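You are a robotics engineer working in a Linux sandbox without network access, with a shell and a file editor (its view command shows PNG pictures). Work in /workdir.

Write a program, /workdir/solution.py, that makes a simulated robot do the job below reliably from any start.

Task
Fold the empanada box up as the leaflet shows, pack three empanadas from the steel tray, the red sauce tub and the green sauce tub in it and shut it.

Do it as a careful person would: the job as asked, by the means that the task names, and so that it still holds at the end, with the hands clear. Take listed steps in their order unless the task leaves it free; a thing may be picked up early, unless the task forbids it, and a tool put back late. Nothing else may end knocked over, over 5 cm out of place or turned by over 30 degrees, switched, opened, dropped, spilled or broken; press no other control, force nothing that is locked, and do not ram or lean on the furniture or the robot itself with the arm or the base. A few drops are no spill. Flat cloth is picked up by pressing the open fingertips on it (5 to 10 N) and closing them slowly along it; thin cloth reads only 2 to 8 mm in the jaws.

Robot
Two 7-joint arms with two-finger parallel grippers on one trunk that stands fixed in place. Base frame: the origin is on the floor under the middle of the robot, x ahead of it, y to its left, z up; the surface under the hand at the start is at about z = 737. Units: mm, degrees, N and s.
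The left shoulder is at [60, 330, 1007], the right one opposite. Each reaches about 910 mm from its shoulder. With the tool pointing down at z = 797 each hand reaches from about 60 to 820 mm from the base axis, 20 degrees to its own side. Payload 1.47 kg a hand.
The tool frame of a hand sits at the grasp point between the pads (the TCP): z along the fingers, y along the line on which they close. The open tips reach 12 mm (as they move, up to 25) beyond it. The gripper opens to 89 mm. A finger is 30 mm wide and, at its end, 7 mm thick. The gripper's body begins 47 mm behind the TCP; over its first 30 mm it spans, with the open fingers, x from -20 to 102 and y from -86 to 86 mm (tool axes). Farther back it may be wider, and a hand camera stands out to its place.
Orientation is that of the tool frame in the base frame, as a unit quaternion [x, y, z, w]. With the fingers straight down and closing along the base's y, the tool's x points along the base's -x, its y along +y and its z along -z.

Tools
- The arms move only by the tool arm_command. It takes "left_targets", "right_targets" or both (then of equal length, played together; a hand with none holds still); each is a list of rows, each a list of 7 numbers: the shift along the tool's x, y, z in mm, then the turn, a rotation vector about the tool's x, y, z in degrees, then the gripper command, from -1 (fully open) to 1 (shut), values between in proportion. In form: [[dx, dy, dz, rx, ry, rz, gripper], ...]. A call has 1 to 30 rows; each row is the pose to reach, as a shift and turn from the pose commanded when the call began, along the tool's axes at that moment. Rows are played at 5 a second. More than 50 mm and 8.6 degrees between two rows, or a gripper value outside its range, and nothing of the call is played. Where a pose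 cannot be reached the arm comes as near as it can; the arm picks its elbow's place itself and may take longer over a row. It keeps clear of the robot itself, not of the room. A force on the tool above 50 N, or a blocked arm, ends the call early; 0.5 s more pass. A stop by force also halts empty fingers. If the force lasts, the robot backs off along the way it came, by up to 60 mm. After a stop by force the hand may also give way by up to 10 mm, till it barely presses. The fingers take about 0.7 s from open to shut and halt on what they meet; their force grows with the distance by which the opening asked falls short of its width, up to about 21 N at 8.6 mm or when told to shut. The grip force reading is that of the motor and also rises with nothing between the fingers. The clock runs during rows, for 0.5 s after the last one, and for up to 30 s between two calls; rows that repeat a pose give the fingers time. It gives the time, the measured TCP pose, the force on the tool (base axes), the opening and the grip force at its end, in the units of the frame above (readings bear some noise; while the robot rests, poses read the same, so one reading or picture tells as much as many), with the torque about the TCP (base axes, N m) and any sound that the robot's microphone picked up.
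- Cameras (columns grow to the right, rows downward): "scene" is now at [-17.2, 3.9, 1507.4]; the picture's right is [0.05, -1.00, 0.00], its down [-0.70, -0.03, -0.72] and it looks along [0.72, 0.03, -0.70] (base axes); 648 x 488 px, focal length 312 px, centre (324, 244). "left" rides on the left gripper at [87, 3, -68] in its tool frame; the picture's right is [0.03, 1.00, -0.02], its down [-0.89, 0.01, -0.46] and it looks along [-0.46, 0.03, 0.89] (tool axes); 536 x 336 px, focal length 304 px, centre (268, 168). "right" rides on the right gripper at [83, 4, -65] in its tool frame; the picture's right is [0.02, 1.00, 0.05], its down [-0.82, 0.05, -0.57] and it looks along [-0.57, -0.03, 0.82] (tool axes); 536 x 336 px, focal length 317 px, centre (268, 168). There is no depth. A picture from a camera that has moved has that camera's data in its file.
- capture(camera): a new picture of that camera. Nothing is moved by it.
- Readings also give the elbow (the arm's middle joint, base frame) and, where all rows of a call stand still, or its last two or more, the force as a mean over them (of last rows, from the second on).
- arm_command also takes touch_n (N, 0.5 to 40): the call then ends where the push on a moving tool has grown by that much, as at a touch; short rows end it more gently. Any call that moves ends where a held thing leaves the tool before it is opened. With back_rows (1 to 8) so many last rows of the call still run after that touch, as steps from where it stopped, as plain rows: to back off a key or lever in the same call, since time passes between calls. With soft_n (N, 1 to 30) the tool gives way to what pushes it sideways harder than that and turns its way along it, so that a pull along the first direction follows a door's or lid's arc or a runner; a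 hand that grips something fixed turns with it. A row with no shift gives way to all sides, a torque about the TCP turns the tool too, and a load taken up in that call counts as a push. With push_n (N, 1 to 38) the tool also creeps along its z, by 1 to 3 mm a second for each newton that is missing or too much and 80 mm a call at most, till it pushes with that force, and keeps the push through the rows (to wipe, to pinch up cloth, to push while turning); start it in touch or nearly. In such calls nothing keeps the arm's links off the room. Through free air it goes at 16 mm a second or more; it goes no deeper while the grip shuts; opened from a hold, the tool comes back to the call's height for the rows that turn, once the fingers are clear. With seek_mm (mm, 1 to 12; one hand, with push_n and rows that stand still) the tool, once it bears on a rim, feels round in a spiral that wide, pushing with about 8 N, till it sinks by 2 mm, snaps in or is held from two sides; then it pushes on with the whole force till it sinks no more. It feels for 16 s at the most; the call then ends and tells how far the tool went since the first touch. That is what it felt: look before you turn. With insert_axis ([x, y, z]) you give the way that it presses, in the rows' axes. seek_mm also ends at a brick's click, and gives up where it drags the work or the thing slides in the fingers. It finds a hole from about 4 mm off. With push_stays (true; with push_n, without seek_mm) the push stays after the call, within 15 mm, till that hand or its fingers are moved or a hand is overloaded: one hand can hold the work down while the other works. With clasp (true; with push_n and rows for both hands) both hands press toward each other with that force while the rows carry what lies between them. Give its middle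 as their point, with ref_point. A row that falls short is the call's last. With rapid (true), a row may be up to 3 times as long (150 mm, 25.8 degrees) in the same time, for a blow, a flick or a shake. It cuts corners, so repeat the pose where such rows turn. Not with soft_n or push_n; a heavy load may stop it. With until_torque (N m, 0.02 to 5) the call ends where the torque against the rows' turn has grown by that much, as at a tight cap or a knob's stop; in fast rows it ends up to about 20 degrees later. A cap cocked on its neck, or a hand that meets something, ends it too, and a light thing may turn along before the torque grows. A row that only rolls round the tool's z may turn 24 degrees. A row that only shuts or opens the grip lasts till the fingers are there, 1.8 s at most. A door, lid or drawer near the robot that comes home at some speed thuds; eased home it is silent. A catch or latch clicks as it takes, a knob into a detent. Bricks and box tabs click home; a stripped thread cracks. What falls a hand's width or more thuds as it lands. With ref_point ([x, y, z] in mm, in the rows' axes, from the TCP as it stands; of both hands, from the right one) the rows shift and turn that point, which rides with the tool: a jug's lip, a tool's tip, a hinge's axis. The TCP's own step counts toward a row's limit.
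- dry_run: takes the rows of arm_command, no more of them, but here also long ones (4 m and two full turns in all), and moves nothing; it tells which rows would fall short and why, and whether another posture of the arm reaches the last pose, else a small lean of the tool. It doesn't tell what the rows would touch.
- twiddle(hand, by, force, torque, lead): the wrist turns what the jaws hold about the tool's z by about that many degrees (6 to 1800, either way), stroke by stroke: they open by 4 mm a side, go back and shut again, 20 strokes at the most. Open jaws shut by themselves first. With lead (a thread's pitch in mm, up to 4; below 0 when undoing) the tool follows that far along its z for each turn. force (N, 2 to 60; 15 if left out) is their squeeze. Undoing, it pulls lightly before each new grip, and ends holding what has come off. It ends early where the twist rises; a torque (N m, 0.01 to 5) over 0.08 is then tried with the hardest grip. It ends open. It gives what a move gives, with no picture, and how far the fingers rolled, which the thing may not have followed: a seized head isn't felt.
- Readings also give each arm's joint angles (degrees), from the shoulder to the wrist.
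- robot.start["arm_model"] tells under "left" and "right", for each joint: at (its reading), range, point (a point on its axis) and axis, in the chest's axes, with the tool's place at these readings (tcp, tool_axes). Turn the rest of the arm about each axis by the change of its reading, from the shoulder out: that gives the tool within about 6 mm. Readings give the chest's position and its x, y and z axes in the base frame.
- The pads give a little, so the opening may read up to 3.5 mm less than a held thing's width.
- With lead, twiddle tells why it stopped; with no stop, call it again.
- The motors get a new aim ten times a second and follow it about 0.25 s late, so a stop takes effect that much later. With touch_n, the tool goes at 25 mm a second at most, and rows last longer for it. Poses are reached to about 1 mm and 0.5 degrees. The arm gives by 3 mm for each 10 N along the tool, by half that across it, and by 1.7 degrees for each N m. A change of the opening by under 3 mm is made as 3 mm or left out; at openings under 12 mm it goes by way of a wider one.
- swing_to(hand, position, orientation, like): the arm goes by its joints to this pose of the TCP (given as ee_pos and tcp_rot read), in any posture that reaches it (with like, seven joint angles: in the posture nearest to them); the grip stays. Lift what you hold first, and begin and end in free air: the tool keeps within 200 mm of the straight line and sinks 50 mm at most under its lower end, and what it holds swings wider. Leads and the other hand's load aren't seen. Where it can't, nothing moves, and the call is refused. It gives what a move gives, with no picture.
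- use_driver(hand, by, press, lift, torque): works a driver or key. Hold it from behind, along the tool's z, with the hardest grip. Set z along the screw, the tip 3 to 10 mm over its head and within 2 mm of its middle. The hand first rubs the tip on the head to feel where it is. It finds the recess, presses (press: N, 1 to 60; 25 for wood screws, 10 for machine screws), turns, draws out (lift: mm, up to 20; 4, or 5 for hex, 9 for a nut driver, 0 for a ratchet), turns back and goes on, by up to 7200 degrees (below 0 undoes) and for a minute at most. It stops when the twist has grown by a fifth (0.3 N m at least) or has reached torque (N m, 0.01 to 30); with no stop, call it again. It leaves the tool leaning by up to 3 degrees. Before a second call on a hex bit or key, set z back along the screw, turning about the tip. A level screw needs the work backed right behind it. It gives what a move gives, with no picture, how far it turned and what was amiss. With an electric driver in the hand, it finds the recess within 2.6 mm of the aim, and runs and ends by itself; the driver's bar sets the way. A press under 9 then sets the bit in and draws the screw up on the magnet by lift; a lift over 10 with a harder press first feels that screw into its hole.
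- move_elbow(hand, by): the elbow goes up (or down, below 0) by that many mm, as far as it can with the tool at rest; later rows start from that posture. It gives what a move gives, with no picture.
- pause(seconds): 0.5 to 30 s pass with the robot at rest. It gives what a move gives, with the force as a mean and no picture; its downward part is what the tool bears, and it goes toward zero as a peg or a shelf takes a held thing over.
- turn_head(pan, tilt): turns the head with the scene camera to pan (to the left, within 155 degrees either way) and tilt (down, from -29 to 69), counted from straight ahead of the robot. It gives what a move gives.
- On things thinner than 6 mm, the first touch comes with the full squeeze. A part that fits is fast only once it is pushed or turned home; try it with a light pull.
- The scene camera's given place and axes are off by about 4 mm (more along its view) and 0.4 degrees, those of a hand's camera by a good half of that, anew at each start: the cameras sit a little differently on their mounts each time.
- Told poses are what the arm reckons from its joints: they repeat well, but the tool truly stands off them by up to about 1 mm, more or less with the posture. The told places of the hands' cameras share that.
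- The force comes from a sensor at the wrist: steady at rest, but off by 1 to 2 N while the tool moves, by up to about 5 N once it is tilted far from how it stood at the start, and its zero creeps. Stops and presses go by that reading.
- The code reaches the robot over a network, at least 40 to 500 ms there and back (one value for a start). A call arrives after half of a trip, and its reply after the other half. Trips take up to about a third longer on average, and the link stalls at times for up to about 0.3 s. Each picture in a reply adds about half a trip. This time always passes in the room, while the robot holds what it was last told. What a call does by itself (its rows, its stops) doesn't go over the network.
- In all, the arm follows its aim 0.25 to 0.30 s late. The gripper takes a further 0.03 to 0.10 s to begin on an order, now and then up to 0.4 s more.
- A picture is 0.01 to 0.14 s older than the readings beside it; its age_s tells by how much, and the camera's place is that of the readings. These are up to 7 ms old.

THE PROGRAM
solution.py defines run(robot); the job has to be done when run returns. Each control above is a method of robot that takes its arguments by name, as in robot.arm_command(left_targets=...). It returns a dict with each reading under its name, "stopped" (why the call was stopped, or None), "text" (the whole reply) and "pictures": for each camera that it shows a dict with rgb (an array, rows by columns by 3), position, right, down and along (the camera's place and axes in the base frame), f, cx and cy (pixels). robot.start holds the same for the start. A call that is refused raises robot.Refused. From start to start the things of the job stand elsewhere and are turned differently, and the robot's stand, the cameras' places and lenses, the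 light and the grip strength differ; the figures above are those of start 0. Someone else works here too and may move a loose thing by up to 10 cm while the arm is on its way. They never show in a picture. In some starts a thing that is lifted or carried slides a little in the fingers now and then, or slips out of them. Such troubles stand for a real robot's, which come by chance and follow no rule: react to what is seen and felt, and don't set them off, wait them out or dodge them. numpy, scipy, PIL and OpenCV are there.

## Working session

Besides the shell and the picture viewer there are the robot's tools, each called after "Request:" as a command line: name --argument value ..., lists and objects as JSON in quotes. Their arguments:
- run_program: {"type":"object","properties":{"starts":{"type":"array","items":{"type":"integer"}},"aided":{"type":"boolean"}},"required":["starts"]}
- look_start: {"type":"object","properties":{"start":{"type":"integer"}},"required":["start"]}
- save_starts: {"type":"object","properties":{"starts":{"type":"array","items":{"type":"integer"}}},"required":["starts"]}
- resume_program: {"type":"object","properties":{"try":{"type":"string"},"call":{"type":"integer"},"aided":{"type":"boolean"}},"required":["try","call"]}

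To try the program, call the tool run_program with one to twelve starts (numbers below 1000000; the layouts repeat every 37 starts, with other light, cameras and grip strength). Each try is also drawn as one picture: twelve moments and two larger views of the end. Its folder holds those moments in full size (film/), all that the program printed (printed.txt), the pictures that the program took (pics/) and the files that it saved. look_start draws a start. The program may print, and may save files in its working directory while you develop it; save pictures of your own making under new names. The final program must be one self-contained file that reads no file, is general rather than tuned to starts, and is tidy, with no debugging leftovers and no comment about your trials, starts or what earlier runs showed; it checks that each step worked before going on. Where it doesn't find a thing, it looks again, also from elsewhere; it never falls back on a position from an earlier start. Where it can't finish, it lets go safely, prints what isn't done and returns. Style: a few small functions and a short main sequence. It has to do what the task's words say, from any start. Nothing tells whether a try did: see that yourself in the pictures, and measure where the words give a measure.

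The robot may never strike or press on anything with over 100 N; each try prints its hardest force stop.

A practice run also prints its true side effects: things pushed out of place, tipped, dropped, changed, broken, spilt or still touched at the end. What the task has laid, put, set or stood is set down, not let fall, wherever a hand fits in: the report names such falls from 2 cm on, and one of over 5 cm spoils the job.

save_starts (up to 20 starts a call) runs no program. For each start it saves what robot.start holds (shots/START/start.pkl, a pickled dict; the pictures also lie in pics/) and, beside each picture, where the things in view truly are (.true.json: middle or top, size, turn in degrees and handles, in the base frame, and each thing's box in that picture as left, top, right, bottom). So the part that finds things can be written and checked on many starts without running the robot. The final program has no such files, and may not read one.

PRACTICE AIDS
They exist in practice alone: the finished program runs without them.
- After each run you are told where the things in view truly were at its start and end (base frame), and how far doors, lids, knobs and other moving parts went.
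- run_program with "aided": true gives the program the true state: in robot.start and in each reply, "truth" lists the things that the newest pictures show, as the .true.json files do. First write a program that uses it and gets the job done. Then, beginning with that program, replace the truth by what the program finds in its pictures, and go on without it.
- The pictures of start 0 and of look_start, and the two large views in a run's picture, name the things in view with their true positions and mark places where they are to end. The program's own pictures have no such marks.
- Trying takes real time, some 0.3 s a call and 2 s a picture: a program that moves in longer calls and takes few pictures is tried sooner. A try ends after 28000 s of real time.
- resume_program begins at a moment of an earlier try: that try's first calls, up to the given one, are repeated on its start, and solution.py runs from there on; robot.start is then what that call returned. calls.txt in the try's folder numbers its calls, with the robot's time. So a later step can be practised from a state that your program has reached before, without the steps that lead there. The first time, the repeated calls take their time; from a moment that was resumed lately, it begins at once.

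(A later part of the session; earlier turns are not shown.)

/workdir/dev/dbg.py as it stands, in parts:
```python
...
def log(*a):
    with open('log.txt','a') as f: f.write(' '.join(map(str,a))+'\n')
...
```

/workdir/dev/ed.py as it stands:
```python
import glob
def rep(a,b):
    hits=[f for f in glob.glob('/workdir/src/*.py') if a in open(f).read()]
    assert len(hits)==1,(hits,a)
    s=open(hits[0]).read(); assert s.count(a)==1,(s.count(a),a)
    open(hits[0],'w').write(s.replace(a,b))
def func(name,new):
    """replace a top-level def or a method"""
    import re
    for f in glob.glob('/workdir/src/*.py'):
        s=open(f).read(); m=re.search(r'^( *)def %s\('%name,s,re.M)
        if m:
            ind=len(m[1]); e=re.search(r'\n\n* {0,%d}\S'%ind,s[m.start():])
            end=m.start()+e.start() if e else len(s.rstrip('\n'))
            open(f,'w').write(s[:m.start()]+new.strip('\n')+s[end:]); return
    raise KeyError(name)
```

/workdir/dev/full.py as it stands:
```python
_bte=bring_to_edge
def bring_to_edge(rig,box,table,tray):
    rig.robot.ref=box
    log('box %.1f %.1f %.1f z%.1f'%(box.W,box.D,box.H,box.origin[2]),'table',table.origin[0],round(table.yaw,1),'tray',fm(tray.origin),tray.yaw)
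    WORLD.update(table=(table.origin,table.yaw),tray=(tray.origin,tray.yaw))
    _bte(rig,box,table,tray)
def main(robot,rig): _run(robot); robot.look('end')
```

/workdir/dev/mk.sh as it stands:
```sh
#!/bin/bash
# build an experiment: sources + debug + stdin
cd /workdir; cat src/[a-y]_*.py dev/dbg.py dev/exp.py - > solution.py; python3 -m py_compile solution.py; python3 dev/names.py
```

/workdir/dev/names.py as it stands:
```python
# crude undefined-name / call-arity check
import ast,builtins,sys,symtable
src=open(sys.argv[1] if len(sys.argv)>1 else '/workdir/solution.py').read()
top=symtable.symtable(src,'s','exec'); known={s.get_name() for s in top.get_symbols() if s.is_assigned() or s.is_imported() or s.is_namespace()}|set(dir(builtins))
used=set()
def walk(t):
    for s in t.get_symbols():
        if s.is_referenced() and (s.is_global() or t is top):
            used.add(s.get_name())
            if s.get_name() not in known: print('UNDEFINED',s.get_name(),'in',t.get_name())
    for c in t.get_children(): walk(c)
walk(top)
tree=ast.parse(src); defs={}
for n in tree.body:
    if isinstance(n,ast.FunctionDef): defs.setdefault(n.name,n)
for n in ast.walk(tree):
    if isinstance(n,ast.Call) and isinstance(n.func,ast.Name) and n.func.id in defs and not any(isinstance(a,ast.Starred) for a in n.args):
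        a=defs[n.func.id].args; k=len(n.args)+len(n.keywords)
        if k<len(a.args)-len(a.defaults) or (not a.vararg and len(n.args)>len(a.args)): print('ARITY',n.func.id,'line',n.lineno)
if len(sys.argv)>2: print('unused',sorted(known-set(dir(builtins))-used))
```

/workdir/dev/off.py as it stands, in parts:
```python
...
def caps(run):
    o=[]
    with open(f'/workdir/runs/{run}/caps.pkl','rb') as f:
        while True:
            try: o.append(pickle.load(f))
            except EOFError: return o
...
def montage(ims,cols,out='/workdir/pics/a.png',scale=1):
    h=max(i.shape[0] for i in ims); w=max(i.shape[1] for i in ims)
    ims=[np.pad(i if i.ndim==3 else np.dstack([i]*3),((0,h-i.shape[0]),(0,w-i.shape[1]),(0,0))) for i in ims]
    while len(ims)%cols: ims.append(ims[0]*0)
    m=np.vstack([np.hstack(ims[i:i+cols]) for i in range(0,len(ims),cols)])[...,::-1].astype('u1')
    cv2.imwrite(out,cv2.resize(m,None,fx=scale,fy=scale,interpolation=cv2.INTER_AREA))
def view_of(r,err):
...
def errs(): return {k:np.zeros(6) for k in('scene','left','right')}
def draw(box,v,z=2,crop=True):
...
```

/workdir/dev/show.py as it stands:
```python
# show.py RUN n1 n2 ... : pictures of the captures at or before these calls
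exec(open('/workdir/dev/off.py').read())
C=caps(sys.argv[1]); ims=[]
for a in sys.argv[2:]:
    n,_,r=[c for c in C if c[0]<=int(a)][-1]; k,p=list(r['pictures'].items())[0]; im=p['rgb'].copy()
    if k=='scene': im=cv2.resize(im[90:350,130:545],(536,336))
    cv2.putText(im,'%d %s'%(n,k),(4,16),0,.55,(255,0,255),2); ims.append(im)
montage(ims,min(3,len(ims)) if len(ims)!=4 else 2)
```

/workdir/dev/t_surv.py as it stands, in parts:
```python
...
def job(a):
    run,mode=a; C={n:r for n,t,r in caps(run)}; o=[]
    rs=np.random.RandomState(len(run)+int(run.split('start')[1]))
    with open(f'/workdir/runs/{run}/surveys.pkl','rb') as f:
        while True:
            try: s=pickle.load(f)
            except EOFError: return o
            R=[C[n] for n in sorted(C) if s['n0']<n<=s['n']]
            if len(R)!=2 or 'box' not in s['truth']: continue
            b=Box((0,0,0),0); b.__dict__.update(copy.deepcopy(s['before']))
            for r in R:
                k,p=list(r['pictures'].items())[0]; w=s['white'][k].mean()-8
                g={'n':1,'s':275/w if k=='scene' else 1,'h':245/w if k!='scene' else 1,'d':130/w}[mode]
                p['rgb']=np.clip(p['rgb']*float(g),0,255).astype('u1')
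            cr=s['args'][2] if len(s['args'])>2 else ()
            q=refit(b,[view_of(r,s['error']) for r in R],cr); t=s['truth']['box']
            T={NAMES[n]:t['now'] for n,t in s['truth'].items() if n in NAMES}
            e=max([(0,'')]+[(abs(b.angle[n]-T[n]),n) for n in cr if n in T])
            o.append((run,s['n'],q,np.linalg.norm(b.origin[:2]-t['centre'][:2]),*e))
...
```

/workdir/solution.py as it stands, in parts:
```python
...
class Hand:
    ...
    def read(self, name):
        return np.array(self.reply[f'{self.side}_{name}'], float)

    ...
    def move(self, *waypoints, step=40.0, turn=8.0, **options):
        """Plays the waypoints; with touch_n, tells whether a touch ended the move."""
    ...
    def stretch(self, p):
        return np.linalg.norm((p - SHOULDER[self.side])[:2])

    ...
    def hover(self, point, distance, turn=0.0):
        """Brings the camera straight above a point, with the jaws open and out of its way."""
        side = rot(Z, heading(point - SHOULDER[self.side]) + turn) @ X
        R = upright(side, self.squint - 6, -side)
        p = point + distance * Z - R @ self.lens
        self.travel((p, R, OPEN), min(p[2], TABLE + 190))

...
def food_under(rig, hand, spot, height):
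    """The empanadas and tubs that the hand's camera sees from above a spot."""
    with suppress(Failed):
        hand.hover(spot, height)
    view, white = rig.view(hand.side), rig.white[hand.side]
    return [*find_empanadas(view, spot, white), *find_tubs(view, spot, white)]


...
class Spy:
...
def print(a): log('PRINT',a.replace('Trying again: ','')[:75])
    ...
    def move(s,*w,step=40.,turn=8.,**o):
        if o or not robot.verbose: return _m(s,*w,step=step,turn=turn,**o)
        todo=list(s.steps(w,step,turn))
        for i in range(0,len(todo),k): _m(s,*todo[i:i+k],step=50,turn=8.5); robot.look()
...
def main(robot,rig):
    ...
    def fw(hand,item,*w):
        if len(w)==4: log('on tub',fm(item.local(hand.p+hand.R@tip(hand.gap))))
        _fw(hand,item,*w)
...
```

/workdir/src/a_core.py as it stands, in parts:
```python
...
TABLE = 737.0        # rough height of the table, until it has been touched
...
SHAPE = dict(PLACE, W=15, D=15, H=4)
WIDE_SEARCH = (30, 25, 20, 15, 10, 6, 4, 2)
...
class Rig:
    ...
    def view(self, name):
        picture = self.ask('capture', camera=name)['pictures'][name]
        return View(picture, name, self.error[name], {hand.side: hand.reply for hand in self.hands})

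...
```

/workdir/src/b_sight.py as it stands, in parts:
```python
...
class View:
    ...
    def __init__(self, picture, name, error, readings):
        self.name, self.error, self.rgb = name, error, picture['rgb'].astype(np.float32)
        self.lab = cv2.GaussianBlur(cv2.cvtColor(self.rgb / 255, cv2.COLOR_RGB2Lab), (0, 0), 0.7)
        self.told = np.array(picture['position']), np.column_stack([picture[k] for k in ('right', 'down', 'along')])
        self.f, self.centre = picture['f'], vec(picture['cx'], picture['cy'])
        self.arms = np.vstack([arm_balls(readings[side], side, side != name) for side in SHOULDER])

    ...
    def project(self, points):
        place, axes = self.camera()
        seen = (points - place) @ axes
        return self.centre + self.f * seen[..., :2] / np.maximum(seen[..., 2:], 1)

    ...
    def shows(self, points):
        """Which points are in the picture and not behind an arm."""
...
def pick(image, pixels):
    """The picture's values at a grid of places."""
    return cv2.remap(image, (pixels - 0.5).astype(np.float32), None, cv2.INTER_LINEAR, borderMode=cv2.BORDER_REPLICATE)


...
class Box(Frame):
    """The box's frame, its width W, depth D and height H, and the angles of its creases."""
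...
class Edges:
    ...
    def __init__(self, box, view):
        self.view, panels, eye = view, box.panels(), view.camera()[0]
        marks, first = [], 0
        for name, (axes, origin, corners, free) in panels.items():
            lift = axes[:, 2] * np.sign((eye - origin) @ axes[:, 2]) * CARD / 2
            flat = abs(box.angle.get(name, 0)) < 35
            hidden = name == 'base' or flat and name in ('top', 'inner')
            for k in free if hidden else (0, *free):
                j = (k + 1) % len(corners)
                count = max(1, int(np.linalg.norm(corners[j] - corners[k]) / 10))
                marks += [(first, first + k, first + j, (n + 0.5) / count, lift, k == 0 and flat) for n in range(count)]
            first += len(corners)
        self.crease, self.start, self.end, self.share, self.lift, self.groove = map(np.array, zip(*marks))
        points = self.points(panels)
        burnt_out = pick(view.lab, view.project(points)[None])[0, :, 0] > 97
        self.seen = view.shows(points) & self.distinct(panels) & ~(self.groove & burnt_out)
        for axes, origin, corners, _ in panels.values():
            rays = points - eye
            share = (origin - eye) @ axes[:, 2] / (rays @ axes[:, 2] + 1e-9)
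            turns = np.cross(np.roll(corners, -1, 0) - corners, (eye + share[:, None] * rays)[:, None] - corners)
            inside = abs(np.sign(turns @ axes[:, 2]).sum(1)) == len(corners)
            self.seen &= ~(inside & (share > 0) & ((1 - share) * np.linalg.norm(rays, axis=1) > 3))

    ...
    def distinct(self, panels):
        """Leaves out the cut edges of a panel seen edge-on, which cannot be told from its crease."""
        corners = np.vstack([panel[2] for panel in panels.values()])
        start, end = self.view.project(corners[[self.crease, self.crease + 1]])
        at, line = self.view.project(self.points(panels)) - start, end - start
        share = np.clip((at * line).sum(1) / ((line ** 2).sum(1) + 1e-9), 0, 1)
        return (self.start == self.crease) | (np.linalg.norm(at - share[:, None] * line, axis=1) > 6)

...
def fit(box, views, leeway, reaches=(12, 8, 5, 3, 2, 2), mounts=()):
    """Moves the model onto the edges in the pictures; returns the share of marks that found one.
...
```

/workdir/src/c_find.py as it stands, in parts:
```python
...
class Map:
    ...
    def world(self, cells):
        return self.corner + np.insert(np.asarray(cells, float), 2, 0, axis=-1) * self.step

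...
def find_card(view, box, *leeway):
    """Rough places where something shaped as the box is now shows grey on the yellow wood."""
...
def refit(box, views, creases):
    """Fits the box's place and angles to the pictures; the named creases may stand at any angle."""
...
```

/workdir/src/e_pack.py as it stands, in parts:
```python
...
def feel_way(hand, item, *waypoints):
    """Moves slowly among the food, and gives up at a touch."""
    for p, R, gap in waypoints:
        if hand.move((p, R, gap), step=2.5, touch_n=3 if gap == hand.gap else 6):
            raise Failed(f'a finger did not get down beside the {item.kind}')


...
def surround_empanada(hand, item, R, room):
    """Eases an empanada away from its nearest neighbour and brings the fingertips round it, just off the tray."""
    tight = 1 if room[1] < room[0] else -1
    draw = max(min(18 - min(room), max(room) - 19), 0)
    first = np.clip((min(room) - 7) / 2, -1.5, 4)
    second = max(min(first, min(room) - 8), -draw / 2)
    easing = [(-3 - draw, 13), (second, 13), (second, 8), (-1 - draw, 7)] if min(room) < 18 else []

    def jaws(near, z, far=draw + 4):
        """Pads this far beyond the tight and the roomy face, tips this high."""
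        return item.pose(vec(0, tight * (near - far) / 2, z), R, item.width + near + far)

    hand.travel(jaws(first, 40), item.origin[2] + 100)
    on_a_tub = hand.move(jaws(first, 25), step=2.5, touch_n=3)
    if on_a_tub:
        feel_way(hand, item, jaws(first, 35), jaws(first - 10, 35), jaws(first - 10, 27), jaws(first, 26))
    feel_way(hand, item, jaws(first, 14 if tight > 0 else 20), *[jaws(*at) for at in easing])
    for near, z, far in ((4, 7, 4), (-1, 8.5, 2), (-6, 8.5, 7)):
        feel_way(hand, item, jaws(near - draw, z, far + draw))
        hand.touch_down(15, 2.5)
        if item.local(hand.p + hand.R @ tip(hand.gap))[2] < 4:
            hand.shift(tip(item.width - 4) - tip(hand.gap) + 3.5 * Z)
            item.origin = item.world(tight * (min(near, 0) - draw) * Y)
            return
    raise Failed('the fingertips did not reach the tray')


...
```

Request:
resume_program --try "103_start132" --call 432 --aided true

```text
start 132: the program ran to its end; ended at 1156 s after 184 calls; force stops 0; side effects: none; picture: runs/118_start132/film.png
truly, at the start (base frame, mm): empanada box middle [563.0, 199.0, 746.0], turned 7.0 degrees; empanada middle [438.0, -213.0, 764.0], turned 118.0 degrees; empanada box inside top [563.0, 200.0, 747.0], turned 7.0 degrees; empanada middle [498.0, -176.0, 764.0], turned 114.0 degrees; empanada middle [556.0, -119.0, 764.0], turned 137.0 degrees; sauce tub middle [593.0, -61.0, 764.0], turned -136.0 degrees; sauce tub middle [637.0, -114.0, 764.0], turned 139.0 degrees; empanada box left side middle [440.0, 183.0, 746.0], turned to 0.0 degrees (shut 90.0, open 0.0); empanada box left front ear middle [456.0, 57.0, 746.0], turned to -0.0 degrees (shut 90.0, open 0.0); steel tray middle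 [527.0, -155.0, 752.0], turned 121.0 degrees; empanada box front wall middle [579.0, 74.0, 746.0], turned to -0.0 degrees (shut 90.0, open 0.0); empanada box wall top middle [582.0, 47.0, 746.0], turned to -0.0 degrees (shut 90.0, open 0.0); empanada box left back ear middle [425.0, 307.0, 746.0], turned to 0.0 degrees (shut 90.0, open 0.0); empanada box inner wall middle [586.0, 21.0, 746.0], turned to -0.0 degrees (shut 90.0, open 0.0); empanada box back wall middle [547.0, 324.0, 746.0], turned to 0.0 degrees (shut 90.0, open 0.0); empanada box right side middle [686.0, 214.0, 746.0], turned to 0.0 degrees (shut 90.0, open 0.0)
truly, at the end (base frame, mm): empanada box middle [479.0, 165.0, 746.0], turned -4.0 degrees; empanada middle [534.0, 131.0, 762.0], turned 85.0 degrees; empanada box inside top [480.0, 166.0, 747.0], turned -4.0 degrees; empanada middle [421.0, 141.0, 762.0], turned -98.0 degrees; empanada middle [510.0, -192.0, 764.0], turned 119.0 degrees; sauce tub middle [476.0, 107.0, 762.0], turned -35.0 degrees; sauce tub middle [579.0, -149.0, 764.0], turned 141.0 degrees; steel tray middle [527.0, -155.0, 752.0], turned 121.0 degrees; empanada box lid flap middle [493.0, 356.0, 978.0], turned to 55.2 degrees (shut 90.0, open 0.0); empanada box wall top middle [472.0, 66.0, 796.0], turned to 87.1 degrees (shut 90.0, open 0.0); empanada box front wall middle [472.0, 63.0, 771.0], turned to 89.4 degrees (shut 90.0, open 0.0); empanada box inner wall middle [473.0, 68.0, 772.0], turned to 92.0 degrees (shut 90.0, open 0.0); empanada box left lid wing middle [394.0, 326.0, 879.0], turned to 88.6 degrees (shut 90.0, open 0.0); empanada box lid middle [491.0, 336.0, 869.0], turned to 32.2 degrees (shut 90.0, open 0.0); empanada box right side middle [579.0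, 158.0, 771.0], turned to 90.0 degrees (shut 90.0, open 0.0); empanada box left side middle [380.0, 172.0, 771.0], turned to 90.5 degrees (shut 90.0, open 0.0)
truly, parts that move: empanada box left side turns from 90 (shut) to 0 (open) degrees: 0 at the start, 0 to 90.5 on the way, 90.5 at the end; empanada box left front ear turns from 90 (shut) to 0 (open) degrees: -0 at the start, -0 to -0 on the way, -0 at the end; empanada box front wall turns from 90 (shut) to 0 (open) degrees: -0 at the start, -0 to 89.4 on the way, 89.4 at the end; empanada box wall top turns from 90 (shut) to 0 (open) degrees: -0 at the start, -0 to 87.1 on the way, 87.1 at the end; empanada box left back ear turns from 90 (shut) to 0 (open) degrees: 0 at the start, 0 to 88.8 on the way, 88.8 at the end; empanada box inner wall turns from 90 (shut) to 0 (open) degrees: -0 at the start, -0 to 92 on the way, 92 at the end; empanada box back wall turns from 90 (shut) to 0 (open) degrees: 0 at the start, 0 to 38.5 on the way, 38.5 at the end; empanada box right side turns from 90 (shut) to 0 (open) degrees: 0 at the start, 0 to 90 on the way, 90 at the end
```

```bash
cd /workdir && cat runs/118*/log.txt | cut -c1-150 | head -24
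```

```text
gap -114.9,378.0 52.26665763886734
gap 14.5,-48.2 52.179281525727404
on tub 0.0,11.5,29.0
#478 take empanada room 0.0,52.3 tip 0.0,11.5,21.4 row 3 ( 0.5,0.6,0.4
PRINT a finger did not get down beside the empanada.
gap 14.8,-62.3 52.24210494692321
gap -3.8,50.7 51.73830956957259
on tub -0.5,-11.0,29.1
#533 take empanada room 52.7,0.0 tip 0.3,-12.1,21.6 row 4 ( 0.3,1.0,0.9
PRINT a finger did not get down beside the empanada.
gap -4.3,61.1 52.050655012833126
#556 take empanada room 52.4,2.5 tip 0.5,-9.8,21.3 row 4 ( 0.3,0.5,0.6
PRINT a finger did not get down beside the empanada.
gap -4.9,62.4 52.04485308673398
#575 take empanada room 52.4,3.8 tip 0.3,-9.2,20.3 row 4 ( 0.5,0.7,0.0
PRINT a finger did not get down beside the empanada.
gap -4.5,63.7 52.00291298133086
pinches 6N (-3) 6N (-2) 7N (-2)
```

```bash
cd /workdir && python3 - <<'E'
exec(open('dev/ed.py').read())
s=open('src/e_pack.py').read()
a=s[s.index("    on_a_tub ="):s.index("    for near, z, far in ((4, 7, 4)")]
b="""    low = jaws(first, 14 if tight > 0 else 20)
    tub_in_the_way = hand.move(low, step=2.5, touch_n=3)
    if tub_in_the_way:
        feel_way(hand, item, *[jaws(first + out, z) for out, z in ((0, 35), (-10, 35), (-10, 27), (7, 26))], low)
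    feel_way(hand, item, *[jaws(*at) for at in easing])
"""
rep(a,b); s=open('solution.py').read(); assert a in s; open('solution.py','w').write(s.replace(a,b).replace('len(w)==4','len(w)==5'))
E
```

```text
(no output)
```

Request:
resume_program --try "103_start132" --call 432 --aided true

```text
start 132: the program ran to its end; ended at 1080 s after 139 calls; force stops 0; side effects: none; picture: runs/119_start132/film.png
truly, at the start (base frame, mm): empanada box middle [563.0, 199.0, 746.0], turned 7.0 degrees; empanada middle [438.0, -213.0, 764.0], turned 118.0 degrees; empanada box inside top [563.0, 200.0, 747.0], turned 7.0 degrees; empanada middle [498.0, -176.0, 764.0], turned 114.0 degrees; empanada middle [556.0, -119.0, 764.0], turned 137.0 degrees; sauce tub middle [593.0, -61.0, 764.0], turned -136.0 degrees; sauce tub middle [637.0, -114.0, 764.0], turned 139.0 degrees; empanada box left side middle [440.0, 183.0, 746.0], turned to 0.0 degrees (shut 90.0, open 0.0); empanada box left front ear middle [456.0, 57.0, 746.0], turned to -0.0 degrees (shut 90.0, open 0.0); steel tray middle [527.0, -155.0, 752.0], turned 121.0 degrees; empanada box front wall middle [579.0, 74.0, 746.0], turned to -0.0 degrees (shut 90.0, open 0.0); empanada box wall top middle [582.0, 47.0, 746.0], turned to -0.0 degrees (shut 90.0, open 0.0); empanada box left back ear middle [425.0, 307.0, 746.0], turned to 0.0 degrees (shut 90.0, open 0.0); empanada box inner wall middle [586.0, 21.0, 746.0], turned to -0.0 degrees (shut 90.0, open 0.0); empanada box back wall middle [547.0, 324.0, 746.0], turned to 0.0 degrees (shut 90.0, open 0.0); empanada box right side middle [686.0, 214.0, 746.0], turned to 0.0 degrees (shut 90.0, open 0.0)
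truly, at the end (base frame, mm): empanada box middle [479.0, 165.0, 746.0], turned -4.0 degrees; empanada middle [534.0, 131.0, 762.0], turned 85.0 degrees; empanada box inside top [479.0, 166.0, 747.0], turned -4.0 degrees; empanada middle [421.0, 141.0, 762.0], turned -98.0 degrees; empanada middle [500.0, -196.0, 764.0], turned 119.0 degrees; sauce tub middle [476.0, 107.0, 762.0], turned -35.0 degrees; sauce tub middle [572.0, -153.0, 764.0], turned 145.0 degrees; steel tray middle [527.0, -155.0, 752.0], turned 121.0 degrees; empanada box lid flap middle [493.0, 356.0, 978.0], turned to 55.2 degrees (shut 90.0, open 0.0); empanada box wall top middle [472.0, 66.0, 796.0], turned to 87.1 degrees (shut 90.0, open 0.0); empanada box front wall middle [472.0, 63.0, 771.0], turned to 89.4 degrees (shut 90.0, open 0.0); empanada box inner wall middle [473.0, 68.0, 772.0], turned to 92.0 degrees (shut 90.0, open 0.0); empanada box left lid wing middle [394.0, 326.0, 879.0], turned to 88.6 degrees (shut 90.0, open 0.0); empanada box lid middle [491.0, 336.0, 869.0], turned to 32.2 degrees (shut 90.0, open 0.0); empanada box right side middle [579.0, 158.0, 771.0], turned to 90.0 degrees (shut 90.0, open 0.0); empanada box right lid wing middle [585.0, 313.0, 879.0], turned to 91.7 degrees (shut 90.0, open 0.0)
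truly, parts that move: empanada box left side turns from 90 (shut) to 0 (open) degrees: 0 at the start, 0 to 90.5 on the way, 90.5 at the end; empanada box left front ear turns from 90 (shut) to 0 (open) degrees: -0 at the start, -0 to -0 on the way, -0 at the end; empanada box front wall turns from 90 (shut) to 0 (open) degrees: -0 at the start, -0 to 89.4 on the way, 89.4 at the end; empanada box wall top turns from 90 (shut) to 0 (open) degrees: -0 at the start, -0 to 87.1 on the way, 87.1 at the end; empanada box left back ear turns from 90 (shut) to 0 (open) degrees: 0 at the start, 0 to 88.8 on the way, 88.8 at the end; empanada box inner wall turns from 90 (shut) to 0 (open) degrees: -0 at the start, -0 to 92 on the way, 92 at the end; empanada box back wall turns from 90 (shut) to 0 (open) degrees: 0 at the start, 0 to 38.5 on the way, 38.5 at the end; empanada box right side turns from 90 (shut) to 0 (open) degrees: 0 at the start, 0 to 90 on the way, 90 at the end
```

```bash
cd /workdir && cat runs/119*/log.txt | cut -c1-150 | head -24; grep -h "SHORT right look_closely" runs/115_start{164,421,342}/log.txt | cut -c45-170
```

```text
gap -115.1,378.0 52.57843566024495
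gap 10.0,-49.2 52.862840617936364
on tub -0.5,11.4,29.0
gap 0.8,67.4 52.08654116326535
gap 4.2,-52.1 52.41249954758723
on tub 0.5,12.4,28.9
pinches 4N (-4) 6N (-1) 5N (-2) 5N (-2)
er>travel aim [ 300. -258.  858.] off [30. 16. 34.] 1.0 J [-148.   59.  155.  180.  -36.   35.   22.] wrist 162
er>travel aim [ 294. -195.  858.] off [29. -1. 32.] 2.0 J [-132.   56.  146.  177.  -46.   35.   29.] wrist 180
er>travel aim [ 325. -256.  874.] off [ 21. -17.  26.] 3.0 J [-102.  106.  120.  170.  -82.   98.   51.] wrist 200
er>travel aim [ 301. -331.  874.] off [37. -1. 37.] 1.0 J [-116.  104.  126.  171.  -76.   96.   52.] wrist 171
er>travel aim [ 309. -257.  876.] off [10.  1. 16.] 0.0 J [-145.   63.  151.  178.  -38.   44.   23.] wrist 193
```

```bash
cd /workdir && python3 - <<'E'
exec(open('dev/ed.py').read())
rep('''    """The empanadas and tubs that the hand's camera sees from above a spot."""
    with suppress(Failed):
        hand.hover(spot, height)
''','''    """The empanadas and tubs seen from above a spot; near the shoulder, the wrist turns aside."""
    with suppress(Failed):
        hand.hover(spot, height, np.interp(hand.stretch(spot), (300, 400), (65, 0)))
''')
E
cp -r src src_bak11; dev/mk.sh < dev/full.py; python3 solution.py; python3 -c "
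print([(s,s%37) for s in (163,1001,1002,1003,1006,1007,1009,1010,1011,1016,1018,1019)])"
```

```text
[(163, 15), (1001, 2), (1002, 3), (1003, 4), (1006, 7), (1007, 8), (1009, 10), (1010, 11), (1011, 12), (1016, 17), (1018, 19), (1019, 20)]
```

Request:
run_program --starts '[163,1001,1002,1003,1006,1007,1008,1010,1013,1015,1018,1019]' --aided true

```text
start 163: the simulator could not run this start; take another

start 1001: the simulator could not run this start; take another

start 1002: the simulator could not run this start; take another

start 1003: the program ran to its end; ended at 48 s after 21 calls; force stops 0; side effects: none; picture: runs/120_start1003/film.png
truly, at the start (base frame, mm): empanada box middle [496.0, 170.0, 746.0], turned -10.0 degrees; empanada middle [517.0, -135.0, 763.0], turned -102.0 degrees; empanada box inside top [496.0, 172.0, 747.0], turned -10.0 degrees; empanada middle [393.0, -104.0, 763.0], turned -98.0 degrees; empanada middle [455.0, -118.0, 763.0], turned 75.0 degrees; sauce tub middle [589.0, -95.0, 765.0], turned 5.0 degrees; sauce tub middle [559.0, -194.0, 765.0], turned -63.0 degrees; steel tray middle [483.0, -124.0, 750.0], turned 79.0 degrees; empanada box left side middle [373.0, 192.0, 746.0], turned to 0.0 degrees (shut 90.0, open 0.0); empanada box front wall middle [475.0, 45.0, 746.0], turned to -0.0 degrees (shut 90.0, open 0.0); empanada box left front ear middle [352.0, 66.0, 746.0], turned to -0.0 degrees (shut 90.0, open 0.0); empanada box wall top middle [470.0, 18.0, 746.0], turned to -0.0 degrees (shut 90.0, open 0.0); empanada box inner wall middle [465.0, -9.0, 746.0], turned to -0.0 degrees (shut 90.0, open 0.0); empanada box back wall middle [518.0, 296.0, 746.0], turned to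 -0.0 degrees (shut 90.0, open 0.0); empanada box right side middle [620.0, 149.0, 746.0], turned to 0.0 degrees (shut 90.0, open 0.0); empanada box left back ear middle [395.0, 316.0, 746.0], turned to 0.0 degrees (shut 90.0, open 0.0)
truly, at the end (base frame, mm): empanada box middle [496.0, 170.0, 746.0], turned -10.0 degrees; empanada middle [517.0, -135.0, 763.0], turned -102.0 degrees; empanada box inside top [496.0, 172.0, 747.0], turned -10.0 degrees; empanada middle [393.0, -104.0, 763.0], turned -98.0 degrees; empanada middle [455.0, -118.0, 763.0], turned 75.0 degrees; sauce tub middle [589.0, -95.0, 765.0], turned 5.0 degrees; sauce tub middle [559.0, -194.0, 765.0], turned -63.0 degrees; empanada box left lid wing middle [425.0, 441.0, 746.0], turned to 0.0 degrees (shut 90.0, open 0.0); empanada box lid flap middle [559.0, 535.0, 746.0], turned to 0.0 degrees (shut 90.0, open 0.0); empanada box lid middle [539.0, 417.0, 746.0], turned to 0.0 degrees (shut 90.0, open 0.0); empanada box left back ear middle [395.0, 316.0, 746.0], turned to 0.0 degrees (shut 90.0, open 0.0)
truly, parts that move: empanada box left side turns from 90 (shut) to 0 (open) degrees: 0 at the start, 0 to 0 on the way, 0 at the end; empanada box front wall turns from 90 (shut) to 0 (open) degrees: -0 at the start, -0 to -0 on the way, -0 at the end; empanada box left front ear turns from 90 (shut) to 0 (open) degrees: -0 at the start, -0 to -0 on the way, -0 at the end; empanada box wall top turns from 90 (shut) to 0 (open) degrees: -0 at the start, -0 to -0 on the way, -0 at the end; empanada box inner wall turns from 90 (shut) to 0 (open) degrees: -0 at the start, -0 to -0 on the way, -0 at the end; empanada box back wall turns from 90 (shut) to 0 (open) degrees: -0 at the start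, -0 to -0 on the way, -0 at the end; empanada box right side turns from 90 (shut) to 0 (open) degrees: 0 at the start, 0 to 0 on the way, 0 at the end; empanada box left back ear turns from 90 (shut) to 0 (open) degrees: 0 at the start, 0 to 0 on the way, 0 at the end

start 1006: the simulator could not run this start; take another

start 1007: the simulator could not run this start; take another

start 1008: the simulator could not run this start; take another

start 1010: the simulator could not run this start; take another

start 1013: the simulator could not run this start; take another

start 1015: the simulator could not run this start; take another

start 1018: the simulator could not run this start; take another

start 1019: the simulator could not run this start; take another
```

```bash
cd /workdir && cat > dev/tr.sh <<'E'
#!/bin/bash
cd /workdir; for d in runs/$1_*; do echo "== ${d#*start} $(grep -h '^pinches' $d/log.txt | grep -o ' [0-9]*N.*')"; grep -E "PRINT|LOST|SHORT|FAIL|SOUND" $d/log.txt | cut -c1-110 | uniq -c | head -6; done
E
chmod +x dev/tr.sh; dev/tr.sh 120
```

```text
== 1001 
== 1002 
== 1003 
      1 PRINT The box is not folded, packed or shut: the blank was not found.
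== 1006 
== 1007 
== 1008 
== 1010 
== 1013 
== 1015 
== 1018 
== 1019 
      1 #4 SHORT right run>measure_blank>look_for_blank>park aim [ 399. -540. 1111.] off [ 66. 118. -39.] 84.0 J [ 130
== 163 
```

```bash
cd /workdir; df -h /workdir /tmp | cat; du -sh runs; ls -la runs/120_start1001 runs/120_start1003 | head -30; cat runs/120_start1019/log.txt | cut -c1-200; cat runs/120_start1001/printed.txt | tail -n 5; python3 dev/show.py 120_start1003 7 9 11
```

```text
Filesystem      Size  Used Avail Use% Mounted on
/dev/vda        252G   12G   71G  14% /
/dev/vda        252G   12G   71G  14% /
8.8G	runs
runs/120_start1001:
total 9160
drwxr-xr-x   4 agent agent    4096 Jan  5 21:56 .
drwxr-xr-x 256 agent agent   12288 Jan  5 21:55 ..
drwxr-xr-x   2 agent agent    4096 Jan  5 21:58 .link
-rw-r--r--   1 agent agent 9256741 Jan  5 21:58 caps.pkl
-rw-r--r--   1 agent agent     143 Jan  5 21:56 log.txt
drwxr-xr-x   2 agent agent    4096 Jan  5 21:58 pics
-rw-r--r--   1 agent agent       0 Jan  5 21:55 printed.txt
-rw-r--r--   1 agent agent   75918 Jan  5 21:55 solution.py
-rw-r--r--   1 agent agent   13255 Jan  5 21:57 surveys.pkl

runs/120_start1003:
total 5264
drwxr-xr-x   4 agent agent    4096 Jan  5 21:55 .
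drwxr-xr-x 256 agent agent   12288 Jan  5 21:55 ..
-rw-r--r--   1 agent agent     417 Jan  1  1970 calls.txt
-rw-r--r--   1 agent agent 3807920 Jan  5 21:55 caps.pkl
drwxr-xr-x   2 agent agent    4096 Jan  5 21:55 film
-rw-r--r--   1 agent agent 1470340 Jan  1  1970 film.png
-rw-r--r--   1 agent agent     118 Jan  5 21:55 log.txt
drwxr-xr-x   2 agent agent    4096 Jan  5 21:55 pics
-rw-r--r--   1 agent agent       0 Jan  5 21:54 printed.txt
-rw-r--r--   1 agent agent   75918 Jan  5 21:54 solution.py
#4 SHORT right run>measure_blank>look_for_blank>park aim [ 399. -540. 1111.] off [ 66. 118. -39.] 84.0 J [ 130. -100.  -25.  103.  -84.  155. -176.] wrist 530
box 207.6 188.6 55.9 z733.1 table 301.0 -2.2 tray 449.0,-264.8,741.1 48.79999999999992
106 #48 survey q0.95 at(437,257,2) err(0.5,-0.2,-0.1)
128 #61 survey q0.96 at(445,274,0) err(0.3,0.5,0.0)Traceback (most recent call last):
  File "/workdir/dev/show.py", line 5, in <module>
    n,_,r=[c for c in C if c[0]<=int(a)][-1]; k,p=list(r['pictures'].items())[0]; im=p['rgb'].copy()
          ~~~~~~~~~~~~~~~~~~~~~~~~~~~~~~^^^^
IndexError: list index out of range
```

View /workdir/pics/a.png

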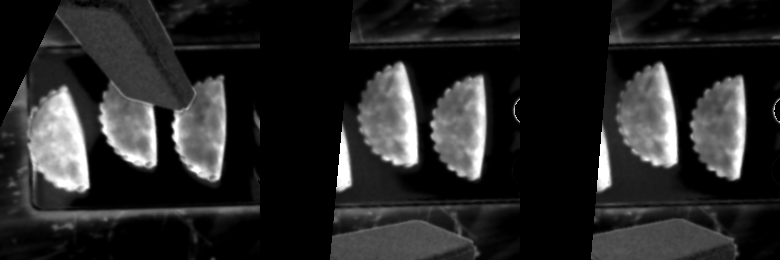

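```bash
cd /workdir && free -m | head -2; ps -eo pid,etime,rss,args --sort=-rss | head -6 | cut -c1-150; python3 - <<'E'
exec(open('dev/off.py').read())
C=caps('120_start1003'); ims=[]
for n,_,r in C[:1]:
    v=view_of(r,errs()); ims.append(v.rgb[60:396,56:592])
    F=list(find_card(v, Box((550, 250, TABLE), 0), 350)); print(n,[(f.origin,f.yaw) for f in F])
    for f in F[:1]:
        boxes = [Box(f.world(y * Y), f.yaw, scale) for scale in (0.93, 1, 1.07) for y in (-15, 15)]
        s=[fit(box, [v], SHAPE, WIDE_SEARCH) for box in boxes]; print(np.round(s,2).tolist()); ims.append(draw(boxes[np.argmax(s)],v))
montage(ims,2)
E
```

```text
               total        used        free      shared  buff/cache   available
Mem:            3983         394        3334          13         512        3589
  PID     ELAPSED   RSS COMMAND
    1    22:32:17 14864 /process_api --firecracker-init --addr 0.0.0.0:2024 --max-ws-buffer-size 32768 --block-local-connections --log-vsock-port 5002
  451    22:32:12  5416 bash /dev/fd/3
21147       00:00  3924 ps -eo pid,etime,rss,args --sort=-rss
21142       00:00  3576 bash /dev/fd/3
8 [(array([520., 170., 737.]), np.float64(-9.0)), (array([520., 475., 737.]), np.float64(-3.0)), (array([390.,  60., 737.]), np.float64(-69.0))]
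[0.49, 0.26, 0.51, 0.52, 0.37, 0.44]
```

View /workdir/pics/a.png

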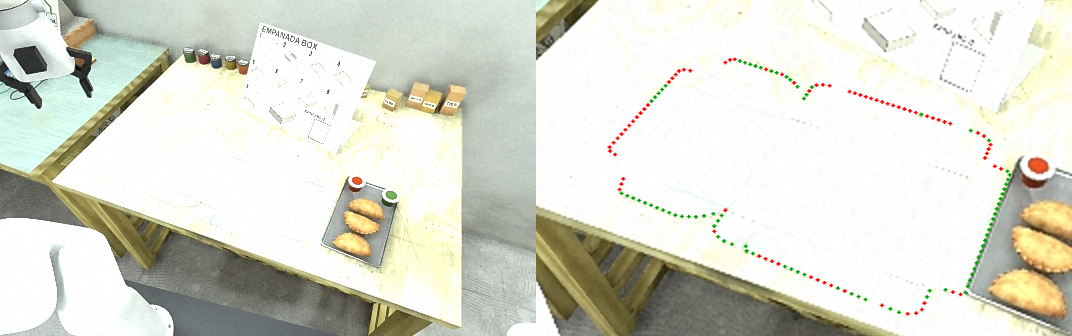

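```bash
cd /workdir && export OMP_NUM_THREADS=1 OPENBLAS_NUM_THREADS=1; python3 - <<'E'
exec(open('dev/ed.py').read())
rep("""        burnt_out = pick(view.lab, view.project(points)[None])[0, :, 0] > 97
        self.seen = view.shows(points) & self.distinct(panels) & ~(self.groove & burnt_out)
""","""        at = view.project(points)[None]
        burnt_out = np.where(self.groove, pick(view.lab, at)[0, :, 0] > 97, pick(view.darkest, at)[0] > 243)
        self.seen = view.shows(points) & self.distinct(panels) & ~burnt_out
""")
rep("""        self.told = np""","""        self.darkest = cv2.erode(cv2.blur(self.rgb, (3, 3)).min(2), np.ones((5, 5)))
        self.told = np""")
s=open('dev/t_surv.py').read()
s=s.replace("g={'n':1,","g={'o':1,'x':380/w if k=='scene' else 1,'n':1,").replace("            q=refit(","            if mode=='x': s['error']['scene'][:]=0\n            if mode=='o': R=R[:1]\n            q=refit(")
open('dev/t_surv.py','w').write(s)
E
python3 dev/t_surv.py x,o '103*'
```

```text
x 193 140s q [0.68, 0.76, 0.87] pos [ 1.   3.1 10.2] ang [1.9 6.5 9.6]
   103_start125 #151 q0.76 pos10.2 ang6 front
   103_start133 #492 q0.90 pos4.5 ang2 lid
   103_start117 #469 q0.90 pos4.7 ang10 lid
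o 193 75s q [0.47, 0.76, 0.9] pos [1.1 2.5 3.4] ang [1.8 6.7 8.4]
   103_start134 #131 q0.67 pos1.0 ang3 near front ear
   103_start133 #157 q0.64 pos0.8 ang0 
   103_start132 #72 q0.65 pos0.2 ang0 
   103_start132 #512 q0.47 pos1.9 ang0 
   103_start115 #104 q0.68 pos0.5 ang3 near front ear
```

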